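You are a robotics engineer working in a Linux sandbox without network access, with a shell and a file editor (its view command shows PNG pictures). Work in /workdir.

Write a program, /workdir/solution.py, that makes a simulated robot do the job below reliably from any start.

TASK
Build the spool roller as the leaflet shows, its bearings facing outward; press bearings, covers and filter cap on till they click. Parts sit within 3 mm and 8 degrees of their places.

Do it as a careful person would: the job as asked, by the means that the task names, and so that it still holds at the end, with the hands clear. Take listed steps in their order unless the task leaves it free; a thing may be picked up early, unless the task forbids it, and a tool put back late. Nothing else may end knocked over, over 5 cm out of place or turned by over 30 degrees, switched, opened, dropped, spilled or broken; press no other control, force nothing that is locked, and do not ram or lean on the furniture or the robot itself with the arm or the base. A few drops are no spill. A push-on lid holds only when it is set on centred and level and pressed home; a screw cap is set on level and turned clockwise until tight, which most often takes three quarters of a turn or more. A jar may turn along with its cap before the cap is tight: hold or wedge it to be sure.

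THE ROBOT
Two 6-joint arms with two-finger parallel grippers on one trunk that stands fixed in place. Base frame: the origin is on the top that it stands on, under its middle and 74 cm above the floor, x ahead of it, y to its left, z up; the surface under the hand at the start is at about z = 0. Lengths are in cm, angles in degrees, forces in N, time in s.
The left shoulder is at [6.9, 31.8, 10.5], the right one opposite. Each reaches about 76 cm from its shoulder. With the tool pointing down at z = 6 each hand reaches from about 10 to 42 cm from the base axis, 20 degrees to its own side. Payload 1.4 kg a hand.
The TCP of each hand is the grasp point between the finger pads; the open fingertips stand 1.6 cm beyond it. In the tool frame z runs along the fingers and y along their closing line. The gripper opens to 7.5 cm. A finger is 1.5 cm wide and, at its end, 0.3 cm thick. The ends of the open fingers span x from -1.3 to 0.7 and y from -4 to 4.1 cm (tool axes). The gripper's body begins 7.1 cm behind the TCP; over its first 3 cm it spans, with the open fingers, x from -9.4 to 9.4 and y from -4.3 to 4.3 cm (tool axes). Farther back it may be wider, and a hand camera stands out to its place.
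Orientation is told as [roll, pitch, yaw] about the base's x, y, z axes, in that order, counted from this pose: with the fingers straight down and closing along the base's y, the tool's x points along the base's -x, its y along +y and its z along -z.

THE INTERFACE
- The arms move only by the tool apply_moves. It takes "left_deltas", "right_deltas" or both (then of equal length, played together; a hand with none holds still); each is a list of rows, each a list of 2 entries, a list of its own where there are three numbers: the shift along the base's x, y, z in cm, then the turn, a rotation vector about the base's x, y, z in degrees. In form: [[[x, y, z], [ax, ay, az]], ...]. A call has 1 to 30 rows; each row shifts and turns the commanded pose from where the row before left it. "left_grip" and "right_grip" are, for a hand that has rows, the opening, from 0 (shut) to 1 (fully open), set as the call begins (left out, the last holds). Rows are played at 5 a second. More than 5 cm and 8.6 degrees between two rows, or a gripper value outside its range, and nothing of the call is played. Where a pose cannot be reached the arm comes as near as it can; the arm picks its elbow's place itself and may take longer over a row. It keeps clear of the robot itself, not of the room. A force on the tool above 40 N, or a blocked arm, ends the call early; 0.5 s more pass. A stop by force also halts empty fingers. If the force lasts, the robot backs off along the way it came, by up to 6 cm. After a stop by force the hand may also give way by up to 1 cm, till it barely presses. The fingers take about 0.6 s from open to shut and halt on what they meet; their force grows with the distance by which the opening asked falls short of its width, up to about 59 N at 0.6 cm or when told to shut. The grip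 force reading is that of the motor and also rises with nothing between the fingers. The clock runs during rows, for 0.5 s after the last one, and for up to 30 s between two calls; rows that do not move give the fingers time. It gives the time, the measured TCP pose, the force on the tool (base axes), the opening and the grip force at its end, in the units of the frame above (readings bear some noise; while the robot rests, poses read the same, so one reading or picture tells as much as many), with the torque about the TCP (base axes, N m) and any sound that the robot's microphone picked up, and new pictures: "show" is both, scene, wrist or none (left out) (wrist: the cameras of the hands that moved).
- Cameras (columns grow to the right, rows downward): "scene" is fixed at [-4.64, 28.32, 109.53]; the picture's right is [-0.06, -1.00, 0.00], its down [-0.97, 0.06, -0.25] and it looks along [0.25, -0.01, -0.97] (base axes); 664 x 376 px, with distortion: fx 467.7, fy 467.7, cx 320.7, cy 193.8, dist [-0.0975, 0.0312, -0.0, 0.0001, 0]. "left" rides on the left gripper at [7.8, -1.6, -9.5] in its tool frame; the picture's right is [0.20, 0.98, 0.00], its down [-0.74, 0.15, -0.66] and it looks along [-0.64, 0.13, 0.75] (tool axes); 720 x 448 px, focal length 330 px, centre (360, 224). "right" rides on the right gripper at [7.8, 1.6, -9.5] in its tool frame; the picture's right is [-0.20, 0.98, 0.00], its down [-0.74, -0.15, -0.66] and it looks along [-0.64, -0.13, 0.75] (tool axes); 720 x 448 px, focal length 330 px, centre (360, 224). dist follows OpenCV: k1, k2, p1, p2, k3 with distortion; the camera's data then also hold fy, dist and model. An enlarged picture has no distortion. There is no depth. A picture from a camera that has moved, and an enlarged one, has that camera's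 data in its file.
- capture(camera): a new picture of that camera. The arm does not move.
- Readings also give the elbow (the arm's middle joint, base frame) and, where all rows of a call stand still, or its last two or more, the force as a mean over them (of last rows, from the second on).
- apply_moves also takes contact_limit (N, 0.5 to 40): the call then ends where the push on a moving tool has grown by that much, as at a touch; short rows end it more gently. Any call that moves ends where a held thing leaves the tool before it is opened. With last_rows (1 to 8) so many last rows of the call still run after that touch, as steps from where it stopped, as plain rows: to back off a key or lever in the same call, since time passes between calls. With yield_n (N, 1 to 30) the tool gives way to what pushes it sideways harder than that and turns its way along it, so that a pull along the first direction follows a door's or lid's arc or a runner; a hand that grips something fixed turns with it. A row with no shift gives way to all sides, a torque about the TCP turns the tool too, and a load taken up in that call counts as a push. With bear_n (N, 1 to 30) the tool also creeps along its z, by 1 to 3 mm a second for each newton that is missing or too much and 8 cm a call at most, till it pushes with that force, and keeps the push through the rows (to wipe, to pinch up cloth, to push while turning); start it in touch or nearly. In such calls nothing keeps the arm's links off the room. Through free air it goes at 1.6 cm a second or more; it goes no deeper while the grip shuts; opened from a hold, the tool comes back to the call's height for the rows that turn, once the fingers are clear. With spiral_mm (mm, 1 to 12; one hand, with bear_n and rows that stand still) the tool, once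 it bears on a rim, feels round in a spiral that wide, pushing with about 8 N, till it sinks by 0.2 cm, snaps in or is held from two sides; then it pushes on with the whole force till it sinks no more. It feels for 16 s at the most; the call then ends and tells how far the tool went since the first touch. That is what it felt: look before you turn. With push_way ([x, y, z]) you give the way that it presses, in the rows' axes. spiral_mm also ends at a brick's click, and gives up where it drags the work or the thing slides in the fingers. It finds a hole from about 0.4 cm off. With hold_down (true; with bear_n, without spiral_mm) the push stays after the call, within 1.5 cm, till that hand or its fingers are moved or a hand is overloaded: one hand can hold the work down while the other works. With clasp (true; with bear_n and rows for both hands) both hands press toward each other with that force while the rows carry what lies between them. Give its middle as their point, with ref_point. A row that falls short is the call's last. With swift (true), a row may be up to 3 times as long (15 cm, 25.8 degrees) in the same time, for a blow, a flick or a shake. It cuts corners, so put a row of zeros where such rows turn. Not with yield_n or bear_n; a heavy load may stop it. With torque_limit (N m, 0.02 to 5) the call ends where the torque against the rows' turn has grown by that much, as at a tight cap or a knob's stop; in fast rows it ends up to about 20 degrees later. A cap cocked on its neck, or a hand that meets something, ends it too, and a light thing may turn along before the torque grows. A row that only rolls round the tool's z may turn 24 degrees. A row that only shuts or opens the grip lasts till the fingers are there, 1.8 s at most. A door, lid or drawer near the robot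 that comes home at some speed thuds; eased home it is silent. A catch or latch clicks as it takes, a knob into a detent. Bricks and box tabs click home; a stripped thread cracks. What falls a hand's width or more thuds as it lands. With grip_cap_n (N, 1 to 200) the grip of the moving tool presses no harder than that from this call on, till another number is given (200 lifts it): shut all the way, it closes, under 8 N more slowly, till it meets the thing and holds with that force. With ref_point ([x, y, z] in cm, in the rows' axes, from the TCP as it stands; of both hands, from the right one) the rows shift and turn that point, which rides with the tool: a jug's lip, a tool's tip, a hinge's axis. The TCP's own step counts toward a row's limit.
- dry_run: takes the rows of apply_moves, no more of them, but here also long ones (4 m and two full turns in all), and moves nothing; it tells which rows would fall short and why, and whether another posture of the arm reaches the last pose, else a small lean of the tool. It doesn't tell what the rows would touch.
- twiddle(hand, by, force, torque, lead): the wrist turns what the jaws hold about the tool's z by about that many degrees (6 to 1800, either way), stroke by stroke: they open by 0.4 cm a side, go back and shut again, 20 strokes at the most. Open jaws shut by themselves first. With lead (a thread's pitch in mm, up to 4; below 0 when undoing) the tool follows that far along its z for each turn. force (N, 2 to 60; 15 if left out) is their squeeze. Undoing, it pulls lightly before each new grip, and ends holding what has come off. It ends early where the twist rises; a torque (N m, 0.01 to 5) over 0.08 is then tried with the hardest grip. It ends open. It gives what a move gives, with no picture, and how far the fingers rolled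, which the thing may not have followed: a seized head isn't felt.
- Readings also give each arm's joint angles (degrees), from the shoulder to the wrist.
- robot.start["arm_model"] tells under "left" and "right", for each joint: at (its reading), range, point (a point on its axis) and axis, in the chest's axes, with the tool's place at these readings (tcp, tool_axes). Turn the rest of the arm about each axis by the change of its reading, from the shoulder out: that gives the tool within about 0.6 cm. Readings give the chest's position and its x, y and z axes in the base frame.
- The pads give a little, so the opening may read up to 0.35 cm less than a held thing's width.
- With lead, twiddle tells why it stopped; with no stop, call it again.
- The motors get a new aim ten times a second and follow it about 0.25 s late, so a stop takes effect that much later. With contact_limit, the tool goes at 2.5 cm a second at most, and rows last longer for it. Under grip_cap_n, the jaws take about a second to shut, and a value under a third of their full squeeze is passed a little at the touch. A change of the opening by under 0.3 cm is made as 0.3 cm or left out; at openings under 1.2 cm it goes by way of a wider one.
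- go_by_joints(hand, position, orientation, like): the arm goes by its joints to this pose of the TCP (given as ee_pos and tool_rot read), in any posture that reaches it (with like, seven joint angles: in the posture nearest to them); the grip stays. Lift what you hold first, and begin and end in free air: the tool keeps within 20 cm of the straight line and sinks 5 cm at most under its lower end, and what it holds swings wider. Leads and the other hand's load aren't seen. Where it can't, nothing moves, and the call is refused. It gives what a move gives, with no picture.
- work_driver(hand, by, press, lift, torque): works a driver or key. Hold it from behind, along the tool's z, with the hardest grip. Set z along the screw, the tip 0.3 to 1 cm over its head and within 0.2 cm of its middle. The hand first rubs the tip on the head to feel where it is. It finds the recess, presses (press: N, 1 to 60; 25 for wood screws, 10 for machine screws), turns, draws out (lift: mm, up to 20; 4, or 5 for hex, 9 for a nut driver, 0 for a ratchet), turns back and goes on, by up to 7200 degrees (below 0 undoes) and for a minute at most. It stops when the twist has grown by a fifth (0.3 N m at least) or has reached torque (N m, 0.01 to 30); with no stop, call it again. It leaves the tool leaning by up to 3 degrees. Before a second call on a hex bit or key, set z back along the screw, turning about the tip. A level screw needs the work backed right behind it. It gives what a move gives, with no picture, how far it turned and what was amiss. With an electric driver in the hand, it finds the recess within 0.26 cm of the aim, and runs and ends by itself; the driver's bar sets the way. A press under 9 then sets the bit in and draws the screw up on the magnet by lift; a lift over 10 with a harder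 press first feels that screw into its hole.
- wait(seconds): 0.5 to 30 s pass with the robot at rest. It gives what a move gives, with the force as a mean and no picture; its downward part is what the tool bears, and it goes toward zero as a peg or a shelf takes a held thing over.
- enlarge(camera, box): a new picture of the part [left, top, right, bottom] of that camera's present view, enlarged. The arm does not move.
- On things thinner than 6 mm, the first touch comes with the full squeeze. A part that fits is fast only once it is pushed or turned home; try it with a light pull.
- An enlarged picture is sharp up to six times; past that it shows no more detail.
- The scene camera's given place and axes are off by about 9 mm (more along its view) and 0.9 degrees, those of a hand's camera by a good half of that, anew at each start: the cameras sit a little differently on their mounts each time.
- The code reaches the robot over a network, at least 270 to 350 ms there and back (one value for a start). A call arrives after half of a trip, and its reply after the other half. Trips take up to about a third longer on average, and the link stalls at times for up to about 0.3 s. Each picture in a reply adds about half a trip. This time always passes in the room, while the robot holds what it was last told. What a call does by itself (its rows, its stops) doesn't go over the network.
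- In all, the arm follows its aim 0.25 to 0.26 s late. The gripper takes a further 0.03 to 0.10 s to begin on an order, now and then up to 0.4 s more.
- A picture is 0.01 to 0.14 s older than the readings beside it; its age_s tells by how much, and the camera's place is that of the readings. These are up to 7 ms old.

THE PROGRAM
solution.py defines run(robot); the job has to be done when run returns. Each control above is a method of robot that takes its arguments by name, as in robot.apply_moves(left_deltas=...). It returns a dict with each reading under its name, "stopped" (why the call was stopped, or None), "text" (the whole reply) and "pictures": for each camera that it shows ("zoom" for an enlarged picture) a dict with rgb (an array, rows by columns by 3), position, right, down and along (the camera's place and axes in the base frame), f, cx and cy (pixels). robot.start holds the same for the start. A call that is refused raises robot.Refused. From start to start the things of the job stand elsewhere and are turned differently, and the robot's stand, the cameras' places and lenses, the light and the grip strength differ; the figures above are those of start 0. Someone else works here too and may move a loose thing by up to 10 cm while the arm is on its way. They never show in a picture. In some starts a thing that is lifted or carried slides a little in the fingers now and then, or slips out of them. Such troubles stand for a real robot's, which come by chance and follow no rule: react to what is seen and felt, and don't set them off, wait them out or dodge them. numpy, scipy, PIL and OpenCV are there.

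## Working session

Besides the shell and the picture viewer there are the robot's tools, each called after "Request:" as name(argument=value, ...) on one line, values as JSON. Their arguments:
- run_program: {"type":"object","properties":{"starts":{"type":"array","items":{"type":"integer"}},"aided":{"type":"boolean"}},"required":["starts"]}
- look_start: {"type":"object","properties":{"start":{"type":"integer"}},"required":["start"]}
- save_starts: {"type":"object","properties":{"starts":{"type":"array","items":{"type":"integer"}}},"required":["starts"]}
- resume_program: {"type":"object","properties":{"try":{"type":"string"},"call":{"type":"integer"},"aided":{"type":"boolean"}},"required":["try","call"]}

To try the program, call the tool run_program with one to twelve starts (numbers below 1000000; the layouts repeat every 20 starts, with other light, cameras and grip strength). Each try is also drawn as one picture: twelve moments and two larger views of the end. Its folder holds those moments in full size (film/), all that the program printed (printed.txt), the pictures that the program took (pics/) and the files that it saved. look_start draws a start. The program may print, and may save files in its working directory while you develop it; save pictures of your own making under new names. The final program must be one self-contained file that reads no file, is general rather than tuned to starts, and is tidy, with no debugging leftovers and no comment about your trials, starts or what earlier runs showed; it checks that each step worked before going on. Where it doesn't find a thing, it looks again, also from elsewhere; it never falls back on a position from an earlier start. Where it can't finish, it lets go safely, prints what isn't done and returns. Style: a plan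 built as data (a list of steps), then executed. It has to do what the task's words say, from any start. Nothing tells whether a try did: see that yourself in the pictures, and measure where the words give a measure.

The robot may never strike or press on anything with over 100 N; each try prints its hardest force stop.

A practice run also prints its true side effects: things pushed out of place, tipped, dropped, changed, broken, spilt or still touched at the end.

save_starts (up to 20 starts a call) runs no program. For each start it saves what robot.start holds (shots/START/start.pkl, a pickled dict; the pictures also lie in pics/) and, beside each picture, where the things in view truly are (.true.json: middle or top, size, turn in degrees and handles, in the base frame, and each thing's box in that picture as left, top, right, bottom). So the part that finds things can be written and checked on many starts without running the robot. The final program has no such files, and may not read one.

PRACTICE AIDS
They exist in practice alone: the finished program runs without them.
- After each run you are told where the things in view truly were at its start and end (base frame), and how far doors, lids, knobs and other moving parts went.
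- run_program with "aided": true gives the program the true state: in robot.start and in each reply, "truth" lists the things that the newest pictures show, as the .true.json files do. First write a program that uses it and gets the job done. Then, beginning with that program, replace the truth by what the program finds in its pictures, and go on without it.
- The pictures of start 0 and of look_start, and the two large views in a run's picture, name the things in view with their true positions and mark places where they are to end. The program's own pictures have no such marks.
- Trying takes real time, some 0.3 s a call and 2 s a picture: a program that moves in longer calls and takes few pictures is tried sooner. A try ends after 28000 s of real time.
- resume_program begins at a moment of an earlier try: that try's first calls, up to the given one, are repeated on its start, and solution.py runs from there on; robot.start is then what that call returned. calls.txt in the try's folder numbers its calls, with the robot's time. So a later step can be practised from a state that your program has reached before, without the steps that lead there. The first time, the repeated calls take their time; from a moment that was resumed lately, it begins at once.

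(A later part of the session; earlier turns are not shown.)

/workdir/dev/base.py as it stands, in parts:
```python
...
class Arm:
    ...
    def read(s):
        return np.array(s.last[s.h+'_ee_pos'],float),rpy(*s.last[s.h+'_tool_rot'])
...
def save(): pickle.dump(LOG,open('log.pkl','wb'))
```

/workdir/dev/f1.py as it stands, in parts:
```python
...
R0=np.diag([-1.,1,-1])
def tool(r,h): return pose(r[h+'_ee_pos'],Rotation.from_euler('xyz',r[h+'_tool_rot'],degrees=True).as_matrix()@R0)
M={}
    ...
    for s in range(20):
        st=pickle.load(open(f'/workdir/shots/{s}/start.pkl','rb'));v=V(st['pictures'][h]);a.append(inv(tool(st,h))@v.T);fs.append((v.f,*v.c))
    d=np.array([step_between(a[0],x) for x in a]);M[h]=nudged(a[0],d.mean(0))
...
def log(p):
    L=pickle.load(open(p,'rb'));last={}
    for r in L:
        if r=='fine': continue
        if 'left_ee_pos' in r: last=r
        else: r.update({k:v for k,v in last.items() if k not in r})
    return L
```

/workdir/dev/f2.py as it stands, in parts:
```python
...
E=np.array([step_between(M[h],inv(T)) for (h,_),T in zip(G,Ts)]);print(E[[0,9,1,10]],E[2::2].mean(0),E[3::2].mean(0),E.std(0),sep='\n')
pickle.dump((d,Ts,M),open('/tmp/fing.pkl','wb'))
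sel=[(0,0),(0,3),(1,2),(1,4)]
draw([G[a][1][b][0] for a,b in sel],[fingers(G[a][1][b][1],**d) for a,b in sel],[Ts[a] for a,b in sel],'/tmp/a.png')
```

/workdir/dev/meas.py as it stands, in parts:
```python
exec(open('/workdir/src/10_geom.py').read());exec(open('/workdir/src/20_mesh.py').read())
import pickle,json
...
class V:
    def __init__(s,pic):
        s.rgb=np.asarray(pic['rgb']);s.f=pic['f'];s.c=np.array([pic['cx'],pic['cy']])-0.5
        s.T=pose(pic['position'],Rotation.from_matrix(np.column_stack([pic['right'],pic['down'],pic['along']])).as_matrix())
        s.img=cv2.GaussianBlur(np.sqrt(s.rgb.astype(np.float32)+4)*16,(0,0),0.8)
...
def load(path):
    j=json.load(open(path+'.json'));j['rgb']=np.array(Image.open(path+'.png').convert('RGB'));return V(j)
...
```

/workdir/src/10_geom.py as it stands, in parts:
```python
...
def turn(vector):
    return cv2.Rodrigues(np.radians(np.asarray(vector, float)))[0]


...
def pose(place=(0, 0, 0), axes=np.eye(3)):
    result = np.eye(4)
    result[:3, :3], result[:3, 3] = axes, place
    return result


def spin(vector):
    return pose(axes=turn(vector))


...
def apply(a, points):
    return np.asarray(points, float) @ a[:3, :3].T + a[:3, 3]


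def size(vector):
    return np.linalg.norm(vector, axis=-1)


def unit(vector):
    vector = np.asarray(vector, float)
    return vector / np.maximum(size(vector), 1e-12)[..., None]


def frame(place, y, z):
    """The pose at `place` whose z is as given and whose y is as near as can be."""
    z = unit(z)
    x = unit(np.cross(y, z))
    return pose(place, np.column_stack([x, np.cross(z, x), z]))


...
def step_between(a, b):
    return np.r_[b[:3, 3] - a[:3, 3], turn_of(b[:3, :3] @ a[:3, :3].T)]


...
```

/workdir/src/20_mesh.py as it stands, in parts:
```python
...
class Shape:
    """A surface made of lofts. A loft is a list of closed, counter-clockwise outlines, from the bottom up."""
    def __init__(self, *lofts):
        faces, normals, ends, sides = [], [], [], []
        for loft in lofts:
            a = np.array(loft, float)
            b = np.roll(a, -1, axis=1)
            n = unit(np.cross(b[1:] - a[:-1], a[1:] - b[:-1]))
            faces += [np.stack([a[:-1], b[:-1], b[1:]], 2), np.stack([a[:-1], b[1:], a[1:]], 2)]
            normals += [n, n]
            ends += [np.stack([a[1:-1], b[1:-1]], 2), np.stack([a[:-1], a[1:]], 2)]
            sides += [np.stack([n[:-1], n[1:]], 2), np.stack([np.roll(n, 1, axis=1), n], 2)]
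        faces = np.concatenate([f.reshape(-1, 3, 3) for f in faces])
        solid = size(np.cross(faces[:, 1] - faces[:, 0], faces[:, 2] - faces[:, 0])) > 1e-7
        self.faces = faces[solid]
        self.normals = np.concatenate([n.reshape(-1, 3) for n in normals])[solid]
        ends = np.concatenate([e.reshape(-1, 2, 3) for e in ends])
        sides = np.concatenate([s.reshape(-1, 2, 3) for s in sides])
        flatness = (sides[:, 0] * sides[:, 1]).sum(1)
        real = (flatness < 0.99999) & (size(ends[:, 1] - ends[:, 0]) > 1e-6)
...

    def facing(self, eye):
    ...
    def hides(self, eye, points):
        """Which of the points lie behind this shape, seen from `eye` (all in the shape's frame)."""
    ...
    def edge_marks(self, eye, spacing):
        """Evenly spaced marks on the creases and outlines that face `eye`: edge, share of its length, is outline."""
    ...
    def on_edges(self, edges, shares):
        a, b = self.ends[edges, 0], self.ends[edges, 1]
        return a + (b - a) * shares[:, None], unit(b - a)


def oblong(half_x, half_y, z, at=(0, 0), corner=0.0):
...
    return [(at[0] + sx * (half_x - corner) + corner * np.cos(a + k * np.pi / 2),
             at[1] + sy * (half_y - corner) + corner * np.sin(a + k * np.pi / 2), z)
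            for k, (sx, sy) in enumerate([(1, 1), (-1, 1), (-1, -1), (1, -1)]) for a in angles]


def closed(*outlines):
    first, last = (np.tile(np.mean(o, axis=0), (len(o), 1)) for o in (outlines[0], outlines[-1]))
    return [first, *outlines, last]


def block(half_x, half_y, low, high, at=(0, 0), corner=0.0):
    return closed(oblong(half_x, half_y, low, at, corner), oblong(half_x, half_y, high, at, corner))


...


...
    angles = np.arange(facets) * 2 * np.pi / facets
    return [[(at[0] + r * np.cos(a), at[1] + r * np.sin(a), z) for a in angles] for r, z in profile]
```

```bash
cd /workdir
python3 - <<'EOF'
p='/workdir/src/20_mesh.py';s=open(p).read()
s=s.replace("""        self.corners = np.unique(self.faces.reshape(-1, 3).round(4), axis=0)
""","""        self.pieces = [np.reshape(loft, (-1, 3)) for loft in lofts]
        self.corners = np.concatenate(self.pieces)
""")
s=s.replace('''def lathe(''','''def rounded_block(half_x, half_y, low, high, bevel, at=(0, 0), corner=0.0):
    corner = max(corner, 1.05 * bevel)
    steps = [(bevel * (1 - np.sin(a)), bevel * (1 - np.cos(a))) for a in np.radians([0, 30, 60, 90])]
    levels = [(inset, low + rise) for inset, rise in steps] + [(inset, high - rise) for inset, rise in steps[::-1]]
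    return closed(*[oblong(half_x - inset, half_y - inset, z, at, corner - inset) for inset, z in levels])


def lathe(''').replace("flatness[real] < 0.88","flatness[real] < 0.85").replace("np.linspace(0, 90, 7) if corner else [45.0]","np.linspace(0, 90, 7 if corner > 0.5 else 4) if corner else [45.0]").replace("facets=48","facets=40")
open(p,'w').write(s)
EOF
cat > src/25_parts.py <<'EOF'
# ---------------------------------------------------------------- the kit and the gripper, as shapes

PIN_X = 4.5          # a cheek's pins and a cover's holes, either side of the middle
PIN_TOP = 1.7        # from a cheek's mid-plane
SLOT_X, SLOT_Y, SLOT_TOP = 2.42, 2.85, 2.4
RING_Y, RING_TOP = -7.0, 4.6
TIP = np.array([0.08, 0.0, 1.4])     # between the ends of the fingers, in tool axes


def base_shape():
    slots = [[oblong(0.655 - inset, 2.9 - inset, z, (side * SLOT_X, SLOT_Y))
              for inset, z in [(-0.01, 1.001), (0, 1.001), (0, SLOT_TOP), (0.165, SLOT_TOP), (0.32, 2.245), (0.32, 1)]]
             for side in (-1, 1)]
    ring = lathe([(0.95, 3.65), (1.56, 3.65), (1.56, RING_TOP), (1.09, RING_TOP), (0.94, 4.45), (0.94, 3.65),
                  (0.95, 3.65)], (0, RING_Y))
    return Shape(rounded_block(5, 10, 0.3, 1, 0.12), block(0.89, 0.59, 0.9, RING_TOP, (0, -9)), ring, *slots)


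def cheek_shape():
    tab = closed(oblong(2.36, 0.16, -3.3), oblong(2.5, 0.298, -3.16), oblong(2.5, 0.298, -1.8))[:-1]
    pins = [lathe([(0.36, 0.3), (0.36, PIN_TOP - 0.16), (0.24, PIN_TOP), (0, PIN_TOP)], (side * PIN_X, 0), 24)
            for side in (-1, 1)]
    return Shape(block(6.19, 1.69, -0.29, 0.29, (0, -0.1), 1.2), apply(spin([-90, 0, 0]), tab), *pins)


def cover_shape():
    holes = [lathe([(0.435, 0.221), (0.425, 0.221), (0.425, -0.221), (0.435, -0.221)], (side * PIN_X, 0), 24)
             for side in (-1, 1)]
    return Shape(block(6, 1.4, -0.22, 0.22), rounded_block(2.8, 0.45, 0.1, 1.1, 0.15), *holes)


def bearing_shape():
    half = [(0.4, 0.3), (0.45, 0.35), (0.6, 0.35), (0.6, 0.33), (0.92, 0.33), (0.92, 0.35), (1.1, 0.35)]
    return Shape(lathe([(r, -z) for r, z in half] + half[::-1] + [(0.4, -0.3)]))


def hand_shape(opening):
    """Both fingers and the body behind them. A section is z, back x, inner y and outer y beyond the opening."""
    sections = [(-7.1, -8.5, 0.4, 2.4), (-5.6, -7.0, 0.35, 2.5), (-4.76, -6.07, 0.3, 2.23), (-1.23, -2.93, 0.1, 0.764),
                (0.06, -1.79, 0.025, 0.532), (1.32, -0.4, -0.048, 0.242)]
    fingers = [closed(*[[(x, side * (opening / 2 + y), z)
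                         for x, y in [(0.68, inner), (0.68, outer), (back, outer), (back, inner)][::side]]
                        for z, back, inner, outer in sections]) for side in (1, -1)]
    return Shape(*fingers, block(5.2, 3.6, -10, -7, (-4.3, 0)))


SHAPES = {
    "base": base_shape(),
    "cheek": cheek_shape(),
    "cover": cover_shape(),
    "bearing": bearing_shape(),
    "cup": Shape(lathe([(0, -1.35), (0.75, -1.35), (0.9, -1.2), (0.9, -0.35)]),
                 lathe([(0.9, -0.35), (1.4, -0.35), (1.4, 0.72), (1.26, 0.72), (1.26, 1.33), (1.1, 1.33), (1.1, -0.2),
                        (0, -0.2)])),
    "plug": Shape(lathe([(0, -1.25), (0.87, -1.25), (1, -1.12), (1, 1.12), (0.87, 1.25), (0, 1.25)])),
    "cap": Shape(lathe([(0, 0.6), (1.3, 0.6), (1.3, -1.2), (1.55, -1.2), (1.55, 0.75), (1.0, 1.0), (0.5, 1.15),
                        (0, 1.2)])),
}


EOF
cat > src/30_vision.py <<'EOF'
# ---------------------------------------------------------------- seeing

RANDOM = np.random.default_rng(1)


def ramp(value, low, high):
    return np.clip((value - low) / (high - low), 0, 1)


def chroma(rgb):
    """How much redder than green and how much greener than blue, as logarithms."""
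    level = np.log(rgb + 6)
    return level[..., 0] - level[..., 1], level[..., 1] - level[..., 2]


def wood_tint(rgb):
    """The bench's chroma in this camera: the yardstick for all other colours."""
    red, warm = chroma(np.asarray(rgb, np.float32))
    wood = (red > 0.03) & (red < 0.35) & (warm > 0.15) & (warm < 0.6) & (rgb[..., 1] > 80)
    return (float(np.median(red[wood])), float(np.median(warm[wood]))) if wood.any() else (0.16, 0.27)


class Picture:
    """A picture, the pose of its camera, and the shapes (with their poses) that stand in its view."""

    def __init__(self, shot, eye, tint, blockers=()):
        self.rgb = np.asarray(shot["rgb"], np.float32)
        self.focal, self.centre = shot["f"], np.array([shot["cx"], shot["cy"]]) - 0.5
        self.eye, self.tint, self.blockers = eye, tint, list(blockers)
        self.extent = np.array(self.rgb.shape[1::-1])
        self.kept = {}

    def pixels(self, points):
        ahead = apply(inv(self.eye), points)
        return ahead[..., :2] / np.maximum(ahead[..., 2:], 0.3) * self.focal + self.centre

    def ground(self, pixels, height):
        """Where the rays through these pixels meet the level `height`."""
        flat = (np.asarray(pixels, float) - self.centre) / self.focal
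        rays = np.concatenate([flat, np.ones_like(flat[..., :1])], -1) @ self.eye[:3, :3].T
        return self.eye[:3, 3] + rays * (height - self.eye[2, 3]) / np.minimum(rays[..., 2:], -0.01)

    def smooth(self, blur):
        blur = 0.8 * 2 ** max(0, round(np.log2(blur / 0.8)))
        if blur not in self.kept:
            self.kept[blur] = cv2.GaussianBlur(16 * np.sqrt(self.rgb + 4), (0, 0), blur)
        return self.kept[blur]

    def paint(self, kind):
        """For each pixel, from 0 to 1, how well it has the colour of that kind of thing."""
        if kind not in self.kept:
            rgb = cv2.GaussianBlur(self.rgb, (0, 0), 1.0)
            red, warm = chroma(rgb)
            wood_red, wood_warm = self.tint
            wood = (np.abs(red - wood_red) < 0.08) & (np.abs(warm - wood_warm) < 0.12)
            light = rgb[..., 0] / (np.median(rgb[..., 0][wood]) if wood.mean() > 0.05 else 170.0)
            grey = ramp((red + warm) / (wood_red + wood_warm), 0.75, 0.45) * ramp(red, -0.25, -0.15)
            crimson = ramp(red - 1.3 * warm, 0.15, 0.35) * ramp(red - wood_red, 0.08, 0.2)
            self.kept[kind] = {
                "cheek": ramp(red - wood_red, 0.11, 0.23) * (1 - crimson) * ramp(light, 0.4, 0.65),
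                "cover": ramp(red, -0.15, -0.35) * ramp(warm, -0.2, -0.1),
                "plug": ramp(warm - wood_warm - 2 * (red - wood_red), 0.2, 0.38) * ramp(warm - wood_warm, 0.05, 0.2),
                "cap": crimson,
                "bearing": crimson,
                "cup": grey * ramp(light, 0.4, 0.6),
                "base": np.maximum(grey * ramp(light, 0.95, 0.75), ramp(light, 0.3, 0.2)),
            }[kind].astype(np.float32)
        return self.kept[kind]

    def silhouette(self, shape, where, shrink=1):
        mask = np.zeros(self.extent[::-1] // shrink, np.uint8)
        for piece in shape.pieces:
            corners = np.clip(self.pixels(apply(where, piece)) / shrink * 8, -1e5, 1e5).astype(np.int32)
            cv2.fillConvexPoly(mask, cv2.convexHull(corners), 1, shift=3)
        return mask

    def open_view(self):
        if "open" not in self.kept:
            blocked = np.zeros(self.extent[::-1], np.uint8)
            for shape, where in self.blockers:
                blocked |= self.silhouette(shape, where)
            self.kept["open"] = 1 - cv2.dilate(blocked, np.ones((7, 7), np.uint8))
        return self.kept["open"]

    def marks(self, shape, where, riders=(), count=500):
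        """Visible marks on the shape's edges: place on the shape, pixel, outward normal, and whether only
        background lies beyond. Riders are shapes that may hide it, posed in its frame."""
        eye = apply(inv(where), self.eye[:3, 3])
        spacing = 4 / self.focal
        for _ in range(2):
            edges, shares, outline = shape.edge_marks(eye, spacing)
            points, along = shape.on_edges(edges, shares)
            pixels = self.pixels(apply(where, points))
            keep = np.flatnonzero(((pixels > 5) & (pixels < self.extent - 6)).all(1))
            if len(keep) < 1.2 * count:
                break
            spacing *= len(keep) / count
        keep = keep[~shape.hides(eye, points[keep])]
        for other, at in [*riders, *[(s, inv(where) @ at) for s, at in self.blockers]]:
            keep = keep[~other.hides(apply(inv(at), eye), apply(inv(at), points[keep]))]
        points, pixels = points[keep], pixels[keep]
        outward = unit(np.cross(along[keep], points - eye))
        outward *= np.where((outward * shape.sides[edges[keep]].sum(1)).sum(1) < 0, -1, 1)[:, None]
        tangent = unit(self.pixels(apply(where, points + 0.01 * along[keep])) - pixels)
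        normals = tangent[:, ::-1] * [1, -1]
        normals *= np.sign((normals * (self.pixels(apply(where, points + 0.01 * outward)) - pixels)).sum(1))[:, None]
        return points, pixels, normals, outline[keep] & ~shape.hides(eye, eye + 9 * (points + 0.04 * outward - eye))


def sample(image, pixels):
    pixels = pixels.astype(np.float32)
    return cv2.remap(image, pixels[..., 0], pixels[..., 1], cv2.INTER_CUBIC, borderMode=cv2.BORDER_REPLICATE)


STEPS = np.arange(-16, 17)


def edge_evidence(picture, shape, kind, where, reach, riders):
    """Looks for edges across each mark, `reach` cm to either side, in STEPS. Gives how the marks move with the pose,
    the strength and the exact place of the edge at each step, and which marks lie on the outline."""
    points, pixels, normals, outer = picture.marks(shape, where, riders)
    if not len(points):
        return np.zeros((0, 6)), np.zeros((0, len(STEPS))), np.zeros((0, len(STEPS))), outer
    seen = inv(picture.eye) @ where
    ahead = apply(seen, points)
    step = np.clip(reach * picture.focal / np.median(ahead[:, 2]) / STEPS[-1], 0.4, 6)
    slope = np.c_[normals, -(normals * ahead[:, :2]).sum(1) / ahead[:, 2]] @ seen[:3, :3]
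    slope *= picture.focal / ahead[:, 2:] / step
    line = pixels[:, None] + normals[:, None] * step * np.arange(STEPS[0] - 1, STEPS[-1] + 2)[:, None]
    across, along = max(1, step) * normals[:, None], max(1.5, step) * normals[:, None, ::-1] * [1, -1]
    image = picture.smooth(0.7 * step)
    contrast = size(sum(sample(image, line + k * along + across) - sample(image, line + k * along - across)
                        for k in (-1, 0, 1))) / 3
    before, here, after = contrast[:, :-2], contrast[:, 1:-1], contrast[:, 2:]
    excess = np.maximum(here - np.clip(2 * np.percentile(here, 20), 1, 3.5), 0)
    strength = ((here > before) & (here >= after)) * excess / (excess + 5)
    if kind not in (None, "bearing"):
        inside, outside = (sample(picture.paint(kind), line[:, 1:-1] + k * across) for k in (-2.5, 2.5))
        strength *= np.where(outer[:, None], np.clip(0.3 + 0.7 * inside - 0.5 * outside, 0.1, 1),
                             0.3 + 0.15 * (inside + outside))
    place = STEPS + np.clip(0.5 * (before - after) / np.minimum(before - 2 * here + after, -1e-6), -0.5, 0.5)
    return np.c_[slope, np.radians(np.cross(points, slope))], strength, place, outer


def attraction(strength, place, width):
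    """For each mark and step: the pull of the edge that draws most, and that edge's place."""
    pulls = strength[:, None] * np.exp(-0.5 * ((STEPS[:, None] - STEPS) / width) ** 2).astype(np.float32)
    pull = np.pad(pulls.max(2), ((0, 0), (1, 1)))
    return pull, np.pad(np.take_along_axis(place, pulls.argmax(2), 1), ((0, 0), (1, 1)))


def best_step(slope, strength, place, stiffness, drift, draws):
    """The change of pose that lays most marks on edges: random draws of edges, the best of them refined."""
    rows = np.arange(len(slope))

    def under(table, steps):
        return table[rows, np.clip(np.rint(steps @ slope.T).astype(int) - STEPS[0] + 1, 0, len(STEPS) + 1)]

    def solve(slopes, weights, targets):
        weighted = np.swapaxes(slopes * weights[..., None], -1, -2)
        pull = weighted @ targets[..., None] - (stiffness * drift)[:, None]
        return np.linalg.solve(weighted @ slopes + np.diag(stiffness), pull)[..., 0]

    def merit(steps):
        return under(narrow[0], steps).sum(1) - 0.004 * len(rows) * (stiffness * (steps + drift) ** 2).sum(1)

    narrow, wide = attraction(strength, place, 1.6), attraction(strength, place, 3.5)
    steps = np.zeros((1, 6))
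    if draws:
        odds = (strength ** 2).ravel().astype(float) + 1e-12
        marks, at = np.divmod(RANDOM.choice(odds.size, (draws, 8), p=odds / odds.sum()), len(STEPS))
        drawn = solve(slope[marks], 1.0 * (np.arange(8) < RANDOM.integers(2, 9, (draws, 1))), place[marks, at])
        steps = np.r_[steps, drawn[np.argsort(-merit(drawn))[:24]]]
    for pull, target in [wide] * 3 + [narrow] * 5:
        steps = solve(slope, 0.15 * under(pull, steps), under(target, steps))
    step = steps[merit(steps).argmax()]
    return step, under(narrow[0], step[None])[0]


def fit(kind, guess, pictures, slack, riders=(), shape=None):
    """The pose at which the shape's edges lie on those of the pictures, and how well they do, from 0 to 1.
    `slack` is how far the guess may be off, along and about its own axes: two numbers, or six."""
    shape = shape or SHAPES[kind]
    slack = np.repeat(np.asarray(slack, float), 6 // len(slack))
    reach = 2 * slack[:3].max() + np.radians(slack[3:].max()) * min(4, size(shape.corners).max())
    where, match = guess, 0.0
    reaches = [reach] + [reach / 2.2 ** k for k in range(6) if reach / 2.2 ** k > 0.06] + [0.03]
    for reach in reaches:
        found = zip(*[edge_evidence(picture, shape, kind, where, reach, riders) for picture in pictures])
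        slope, strength, place, outer = (np.concatenate(part) for part in found)
        if len(slope) < 15:
            return guess, 0.0
        drift = step_between(np.eye(4), inv(guess) @ where)
        step, support = best_step(slope, strength, place, slack ** -2.0, drift, 800 if reach > 0.03 else 0)
        where = where @ pose(step[:3], turn(step[3:]))
        match = np.average(ramp(support, 0.03, 0.25), weights=0.4 + outer)
    return where, match


def overlap(picture, kind, where, blob=None):
    """How well the thing's silhouette and the patch of its colour cover each other, from 0 to 1."""
    drawn = picture.silhouette(SHAPES[kind], where) * picture.open_view()
    if blob is None:
        rim = max(2, int(0.12 * np.sqrt(drawn.sum())))
        blob = cv2.dilate(drawn, np.ones((2 * rim + 1,) * 2, np.uint8))
    patch = (picture.paint(kind) > 0.5) * picture.open_view() * blob
    return (drawn & patch).sum() / max((drawn | patch).sum(), 1)


def resting_poses(kind):
    """The ways a thing of this kind may lie, about its origin."""
    tilts = {"base": [0], "cheek": [0, 180], "cover": [0, 180], "bearing": [0, 90], "plug": [0, 90],
             "cup": [0, 60, 90, 180], "cap": [0, 90, 180]}[kind]
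    is_round = kind in ("bearing", "plug", "cup", "cap")
    yaws = range(0, 180 if kind in ("cover", "bearing", "plug") else 360, 30 if is_round else 12)
    return [spin([0, 0, yaw]) @ spin([tilt, 0, 0])
            for tilt in tilts for yaw in ([0] if is_round and tilt % 180 == 0 else yaws)]


def middle_of(mask):
    moments = cv2.moments(mask, True)
    return np.array([moments["m10"], moments["m01"]]) / max(moments["m00"], 1)


def patches(picture, kind):
    """The patches with that kind's colour and about its size: (mask, place on the bench) for each."""
    least, most = {"base": (30, 260), "cheek": (5, 110), "cover": (4, 80), "bearing": (0.25, 4.5), "plug": (1.5, 8),
                   "cup": (1.8, 13), "cap": (3, 13)}[kind]
    mask = (picture.paint(kind) > 0.5).astype(np.uint8) * picture.open_view()
    mask = cv2.morphologyEx(mask, cv2.MORPH_CLOSE if kind == "bearing" else cv2.MORPH_OPEN, np.ones((3, 3), np.uint8))
    count, labels, stats, middles = cv2.connectedComponentsWithStats(mask)
    places = picture.ground(middles, 1.8)
    ahead = apply(inv(picture.eye), places)
    areas = stats[:, cv2.CC_STAT_AREA] * (ahead[:, 2] / picture.focal) ** 2 * ahead[:, 2] / size(ahead)
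    return [((labels == k).astype(np.uint8), places[k]) for k in range(1, count)
            if least < areas[k] < most and size(ahead[k]) < 55]


def identify(picture, kind, blob, place, tries):
    """The pose of a thing of this kind that best explains the patch, and how sure that is, from 0 to 1."""
    shape, clear = SHAPES[kind], picture.open_view()[::2, ::2]
    small = np.ascontiguousarray(blob[::2, ::2])
    guesses = []
    for rest in resting_poses(kind):
        where = pose(place * [1, 1, kind != "base"]) @ rest
        for _ in range(4):
            drawn = picture.silhouette(shape, where, 2) * clear
            if drawn.any():
                where = pose(place - picture.ground(2 * middle_of(drawn), place[2])) @ where
        guesses.append(((drawn & small).sum() / max((drawn | small).sum(), 1), where))
    guesses.sort(key=lambda guess: -guess[0])
    slack = {"base": (0.7, 3), "cheek": (0.6, 8), "cover": (0.6, 10)}.get(kind, (0.6, 14))
    results = []
    for _, guess in guesses[:tries]:
        where, match = fit(kind, guess, [picture], slack)
        cover = overlap(picture, kind, where)
        results.append((where, match * min(1, cover / 0.25 if kind == "bearing" else cover)))
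    return max(results, key=lambda result: result[1])


EOF
cat > dev/lib.py <<'EOF'
import glob,pickle,json,time,sys
for _f in sorted(glob.glob('/workdir/src/[1-8]*.py')): exec(compile(open(_f).read(),_f,'exec'))
from PIL import Image
np.set_printoptions(precision=2,suppress=True,linewidth=170)
MNT={'left':pose((7.8,-1.61,-9.49),turn((-34.31,-27.95,74.71))),'right':pose((7.79,1.61,-9.5),turn((-29.46,-36.23,96.83)))}
def rd(r,h): return pose(r[h+'_ee_pos'],Rotation.from_euler('xyz',r[h+'_tool_rot'],degrees=True).as_matrix()@np.diag([-1.,1,-1]))
def shot(path):
    j=json.load(open(path+'.json'));j['rgb']=np.array(Image.open(path+'.png').convert('RGB'));return j
def eye_of(j): return pose(j['position'],Rotation.from_matrix(np.column_stack([j['right'],j['down'],j['along']])).as_matrix())
def overlay(pic,items,text='',gamma=.8):
    im=(255*(pic.rgb/255)**gamma).astype(np.uint8)
    for it in items:
        sh=SHAPES[it[0]] if isinstance(it[0],str) else it[0]
        _,px,_,o=pic.marks(sh,it[1],it[2] if len(it)>2 else ())
        for p,k in zip(px,o): cv2.circle(im,tuple((p*16).round().astype(int)),8,(0,0,255) if k else (255,0,255),-1,cv2.LINE_AA,4)
    im=np.ascontiguousarray(im[::-1,::-1]);cv2.putText(im,text,(4,22),0,.7,(0,0,0),4);cv2.putText(im,text,(4,22),0,.7,(255,255,0),2);return im
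def sheet(ims,out='/tmp/a.png',cols=2,scale=1):
    ims=[cv2.resize(i,(int(720*scale),int(448*scale)),interpolation=cv2.INTER_AREA) for i in ims]
    while len(ims)%cols: ims.append(ims[0]*0)
    Image.fromarray(np.vstack([np.hstack(ims[i:i+cols]) for i in range(0,len(ims),cols)])).save(out)
EOF
cat > /tmp/v1.py <<'EOF'
exec(open('/workdir/dev/lib.py').read())
L=pickle.load(open('/workdir/runs/005_start3/log.pkl','rb'));last={}
for r in L:
    if r=='fine': continue
    if 'left_ee_pos' in r: last=r
    else: r.update({k:v for k,v in last.items() if k not in r})
_,Ts,_=pickle.load(open('/tmp/fing.pkl','rb'));W=pose([28.8,26,0]);ims=[]
tint=wood_tint(shot('/workdir/shots/3/pics/000_left')['rgb']);print(tint)
for r in [r for r in L[L.index('fine')+1:] if r['pictures']][::2]:
    t=rd(r,'left');p=Picture(r['pictures']['zoom'],t@inv(Ts[8]),tint,[(hand_shape(7.5),t)])
    t0=time.time();w,m=fit('base',W,[p],(.5,2))
    print(t[:3,3],step_between(t,W@inv(w)@t),round(m,2),round(time.time()-t0,2))
ims=[overlay(p,[('base',w)]),np.dstack([p.paint('base')[::-1,::-1]*255]*3).astype('uint8')];sheet(ims)
EOF
python3 /tmp/v1.py
```

```text
(0.19139480590820312, 0.30652523040771484)
[30.34 18.22  7.85] [-0.18 -0.41  0.    0.82 -2.8   3.37] 0.83 0.12
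[30.49 18.16  7.89] [-0.17 -0.39  0.02  0.87 -2.78  3.39] 0.79 0.11
[30.86 18.21  7.9 ] [-0.17 -0.42  0.03  0.86 -2.81  3.41] 0.81 0.1
[31.14 18.17  7.91] [-0.1  -0.42 -0.11  1.37 -3.16  3.79] 0.82 0.11
[31.08 18.16  7.86] [-0.1  -0.4  -0.05  1.61 -2.92  3.91] 0.8 0.11
[30.86 18.22  7.87] [-0.13 -0.33 -0.    0.93 -2.81  3.59] 0.79 0.11
[30.65 18.22  7.95] [-0.07 -0.29 -0.1   1.57 -2.98  4.03] 0.81 0.11
[30.48 18.26  7.92] [-0.12 -0.29  0.01  0.86 -2.76  3.64] 0.79 0.11
[30.4  18.31  7.93] [-0.12 -0.3   0.03  0.8  -2.81  3.62] 0.81 0.11
[30.35 18.5   7.88] [-0.16 -0.38  0.02  0.88 -2.74  3.45] 0.82 0.11
[30.33 18.76  7.97] [-0.15 -0.4   0.03  0.81 -2.77  3.42] 0.84 0.11
[30.33 18.64  7.98] [-0.14 -0.28  0.02  0.77 -2.77  3.56] 0.82 0.11
[30.32 18.45  7.98] [-0.14 -0.23  0.02  0.87 -2.8   3.61] 0.82 0.11
[30.29 18.28  7.98] [-0.11 -0.26  0.01  0.85 -2.82  3.61] 0.85 0.11
[30.35 18.07  8.02] [-0.05 -0.32 -0.11  1.57 -2.97  4.07] 0.82 0.11
[30.45 18.03  8.1 ] [-0.05 -0.33 -0.11  1.33 -3.12  4.01] 0.8 0.11
[30.47 18.04  8.26] [-0.11 -0.34 -0.01  0.99 -2.84  3.73] 0.79 0.11
[30.47 18.03  8.49] [-0.07 -0.37 -0.1   1.66 -3.02  4.15] 0.81 0.11
[30.49 18.02  8.48] [-0.14 -0.32  0.02  0.81 -2.81  3.6 ] 0.81 0.11
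[30.46 18.03  8.4 ] [-0.06 -0.35 -0.13  1.39 -3.13  3.95] 0.84 0.11
[30.43 17.98  8.18] [-0.11 -0.27  0.02  0.81 -2.75  3.61] 0.84 0.11
[30.43 18.01  7.84] [-0.08 -0.33 -0.11  1.5  -3.02  4.05] 0.82 0.11
```

```bash
cd /workdir; ls; ls src dev runs; wc -l src/*.py dev/*.py
```

```text
dev
pics
runs
shots
solution.py
src
start0
dev:
base.py
f1.py
f2.py
lib.py
meas.py
mont.py

runs:
002_start4
003_start4
004_start4
005_start3

src:
10_geom.py
20_mesh.py
25_parts.py
30_vision.py
   74 src/10_geom.py
   85 src/20_mesh.py
   60 src/25_parts.py
  260 src/30_vision.py
   73 dev/base.py
   30 dev/f1.py
   54 dev/f2.py
   20 dev/lib.py
   85 dev/meas.py
   15 dev/mont.py
  756 total
```

```bash
cd /workdir; cat src/10_geom.py src/20_mesh.py src/25_parts.py
```

```text
"""Builds the spool roller in the order of its leaflet."""
import cv2
import numpy as np
from scipy.spatial.transform import Rotation

# ---------------------------------------------------------------- poses (cm, degrees)

X, Y, Z = np.eye(3)


def turn(vector):
    return cv2.Rodrigues(np.radians(np.asarray(vector, float)))[0]


def turn_of(matrix):
    return Rotation.from_matrix(matrix[:3, :3]).as_rotvec(degrees=True)


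def pose(place=(0, 0, 0), axes=np.eye(3)):
    result = np.eye(4)
    result[:3, :3], result[:3, 3] = axes, place
    return result


def spin(vector):
    return pose(axes=turn(vector))


def inv(a):
    return pose(-a[:3, :3].T @ a[:3, 3], a[:3, :3].T)


def apply(a, points):
    return np.asarray(points, float) @ a[:3, :3].T + a[:3, 3]


def size(vector):
    return np.linalg.norm(vector, axis=-1)


def unit(vector):
    vector = np.asarray(vector, float)
    return vector / np.maximum(size(vector), 1e-12)[..., None]


def frame(place, y, z):
    """The pose at `place` whose z is as given and whose y is as near as can be."""
    z = unit(z)
    x = unit(np.cross(y, z))
    return pose(place, np.column_stack([x, np.cross(z, x), z]))


def nudged(a, step):
    """Pose `a` shifted and turned about its own origin, along the outer axes."""
    return pose(a[:3, 3] + step[:3], turn(step[3:]) @ a[:3, :3])


def step_between(a, b):
    return np.r_[b[:3, 3] - a[:3, 3], turn_of(b[:3, :3] @ a[:3, :3].T)]


def angle(a, b):
    return np.degrees(np.arccos(np.clip(unit(a) @ unit(b), -1, 1)))


def turn_onto(a, b):
    """The least turn that takes direction `a` to direction `b`."""
    return turn(unit(np.cross(a, b)) * angle(a, b))


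def heading(vector):
    return np.degrees(np.arctan2(vector[1], vector[0]))


# ---------------------------------------------------------------- shapes

class Shape:
    """A surface made of lofts. A loft is a list of closed, counter-clockwise outlines, from the bottom up."""

    def __init__(self, *lofts):
        faces, normals, ends, sides = [], [], [], []
        for loft in lofts:
            a = np.array(loft, float)
            b = np.roll(a, -1, axis=1)
            n = unit(np.cross(b[1:] - a[:-1], a[1:] - b[:-1]))
            faces += [np.stack([a[:-1], b[:-1], b[1:]], 2), np.stack([a[:-1], b[1:], a[1:]], 2)]
            normals += [n, n]
            ends += [np.stack([a[1:-1], b[1:-1]], 2), np.stack([a[:-1], a[1:]], 2)]
            sides += [np.stack([n[:-1], n[1:]], 2), np.stack([np.roll(n, 1, axis=1), n], 2)]
        faces = np.concatenate([f.reshape(-1, 3, 3) for f in faces])
        solid = size(np.cross(faces[:, 1] - faces[:, 0], faces[:, 2] - faces[:, 0])) > 1e-7
        self.faces = faces[solid]
        self.normals = np.concatenate([n.reshape(-1, 3) for n in normals])[solid]
        ends = np.concatenate([e.reshape(-1, 2, 3) for e in ends])
        sides = np.concatenate([s.reshape(-1, 2, 3) for s in sides])
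        flatness = (sides[:, 0] * sides[:, 1]).sum(1)
        real = (flatness < 0.99999) & (size(ends[:, 1] - ends[:, 0]) > 1e-6)
        self.ends, self.sides, self.sharp = ends[real], sides[real], flatness[real] < 0.85
        self.pieces = [np.reshape(loft, (-1, 3)) for loft in lofts]
        self.corners = np.concatenate(self.pieces)

    def facing(self, eye):
        return self.faces[((eye - self.faces[:, 0]) * self.normals).sum(1) > 1e-4]

    def hides(self, eye, points):
        """Which of the points lie behind this shape, seen from `eye` (all in the shape's frame)."""
        f = self.facing(eye) - eye
        dual = np.cross(np.roll(f, -1, axis=1), np.roll(f, -2, axis=1))
        volume = (dual[:, 0] * f[:, 0]).sum(1)
        keep = np.abs(volume) > 1e-7
        dual = dual[keep] / volume[keep, None, None]
        a, b, c = ((points - eye) @ dual[:, k].T for k in range(3))
        return ((a > 0) & (b > 0) & (c > 0) & (a + b + c > 1.001)).any(1)

    def edge_marks(self, eye, spacing):
        """Evenly spaced marks on the creases and outlines that face `eye`: edge, share of its length, is outline."""
        front = ((eye - self.ends[:, :1]) * self.sides).sum(2) > 0
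        outline = front[:, 0] != front[:, 1]
        edges = np.flatnonzero(outline | (self.sharp & front[:, 0]))
        rays = unit(self.ends[edges] - eye)
        length = size(rays[:, 1] - rays[:, 0])
        run = np.cumsum(length)
        marks = np.arange(spacing / 2, run[-1], spacing)
        k = np.searchsorted(run, marks)
        return edges[k], 1 - (run[k] - marks) / length[k], outline[edges[k]]

    def on_edges(self, edges, shares):
        a, b = self.ends[edges, 0], self.ends[edges, 1]
        return a + (b - a) * shares[:, None], unit(b - a)


def oblong(half_x, half_y, z, at=(0, 0), corner=0.0):
    angles = np.radians(np.linspace(0, 90, 7 if corner > 0.5 else 4) if corner else [45.0])
    return [(at[0] + sx * (half_x - corner) + corner * np.cos(a + k * np.pi / 2),
             at[1] + sy * (half_y - corner) + corner * np.sin(a + k * np.pi / 2), z)
            for k, (sx, sy) in enumerate([(1, 1), (-1, 1), (-1, -1), (1, -1)]) for a in angles]


def closed(*outlines):
    first, last = (np.tile(np.mean(o, axis=0), (len(o), 1)) for o in (outlines[0], outlines[-1]))
    return [first, *outlines, last]


def block(half_x, half_y, low, high, at=(0, 0), corner=0.0):
    return closed(oblong(half_x, half_y, low, at, corner), oblong(half_x, half_y, high, at, corner))


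def rounded_block(half_x, half_y, low, high, bevel, at=(0, 0), corner=0.0):
    corner = max(corner, 1.05 * bevel)
    steps = [(bevel * (1 - np.sin(a)), bevel * (1 - np.cos(a))) for a in np.radians([0, 30, 60, 90])]
    levels = [(inset, low + rise) for inset, rise in steps] + [(inset, high - rise) for inset, rise in steps[::-1]]
    return closed(*[oblong(half_x - inset, half_y - inset, z, at, corner - inset) for inset, z in levels])


def lathe(profile, at=(0, 0), facets=40):
    angles = np.arange(facets) * 2 * np.pi / facets
    return [[(at[0] + r * np.cos(a), at[1] + r * np.sin(a), z) for a in angles] for r, z in profile]


# ---------------------------------------------------------------- the kit and the gripper, as shapes

PIN_X = 4.5          # a cheek's pins and a cover's holes, either side of the middle
PIN_TOP = 1.7        # from a cheek's mid-plane
SLOT_X, SLOT_Y, SLOT_TOP = 2.42, 2.85, 2.4
RING_Y, RING_TOP = -7.0, 4.6
TIP = np.array([0.08, 0.0, 1.4])     # between the ends of the fingers, in tool axes


def base_shape():
    slots = [[oblong(0.655 - inset, 2.9 - inset, z, (side * SLOT_X, SLOT_Y))
              for inset, z in [(-0.01, 1.001), (0, 1.001), (0, SLOT_TOP), (0.165, SLOT_TOP), (0.32, 2.245), (0.32, 1)]]
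             for side in (-1, 1)]
    ring = lathe([(0.95, 3.65), (1.56, 3.65), (1.56, RING_TOP), (1.09, RING_TOP), (0.94, 4.45), (0.94, 3.65),
                  (0.95, 3.65)], (0, RING_Y))
    return Shape(rounded_block(5, 10, 0.3, 1, 0.12), block(0.89, 0.59, 0.9, RING_TOP, (0, -9)), ring, *slots)


def cheek_shape():
    tab = closed(oblong(2.36, 0.16, -3.3), oblong(2.5, 0.298, -3.16), oblong(2.5, 0.298, -1.8))[:-1]
    pins = [lathe([(0.36, 0.3), (0.36, PIN_TOP - 0.16), (0.24, PIN_TOP), (0, PIN_TOP)], (side * PIN_X, 0), 24)
            for side in (-1, 1)]
    return Shape(block(6.19, 1.69, -0.29, 0.29, (0, -0.1), 1.2), apply(spin([-90, 0, 0]), tab), *pins)


def cover_shape():
    holes = [lathe([(0.435, 0.221), (0.425, 0.221), (0.425, -0.221), (0.435, -0.221)], (side * PIN_X, 0), 24)
             for side in (-1, 1)]
    return Shape(block(6, 1.4, -0.22, 0.22), rounded_block(2.8, 0.45, 0.1, 1.1, 0.15), *holes)


def bearing_shape():
    half = [(0.4, 0.3), (0.45, 0.35), (0.6, 0.35), (0.6, 0.33), (0.92, 0.33), (0.92, 0.35), (1.1, 0.35)]
    return Shape(lathe([(r, -z) for r, z in half] + half[::-1] + [(0.4, -0.3)]))


def hand_shape(opening):
    """Both fingers and the body behind them. A section is z, back x, inner y and outer y beyond the opening."""
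    sections = [(-7.1, -8.5, 0.4, 2.4), (-5.6, -7.0, 0.35, 2.5), (-4.76, -6.07, 0.3, 2.23), (-1.23, -2.93, 0.1, 0.764),
                (0.06, -1.79, 0.025, 0.532), (1.32, -0.4, -0.048, 0.242)]
    fingers = [closed(*[[(x, side * (opening / 2 + y), z)
                         for x, y in [(0.68, inner), (0.68, outer), (back, outer), (back, inner)][::side]]
                        for z, back, inner, outer in sections]) for side in (1, -1)]
    return Shape(*fingers, block(5.2, 3.6, -10, -7, (-4.3, 0)))


SHAPES = {
    "base": base_shape(),
    "cheek": cheek_shape(),
    "cover": cover_shape(),
    "bearing": bearing_shape(),
    "cup": Shape(lathe([(0, -1.35), (0.75, -1.35), (0.9, -1.2), (0.9, -0.35)]),
                 lathe([(0.9, -0.35), (1.4, -0.35), (1.4, 0.72), (1.26, 0.72), (1.26, 1.33), (1.1, 1.33), (1.1, -0.2),
                        (0, -0.2)])),
    "plug": Shape(lathe([(0, -1.25), (0.87, -1.25), (1, -1.12), (1, 1.12), (0.87, 1.25), (0, 1.25)])),
    "cap": Shape(lathe([(0, 0.6), (1.3, 0.6), (1.3, -1.2), (1.55, -1.2), (1.55, 0.75), (1.0, 1.0), (0.5, 1.15),
                        (0, 1.2)])),
}
```

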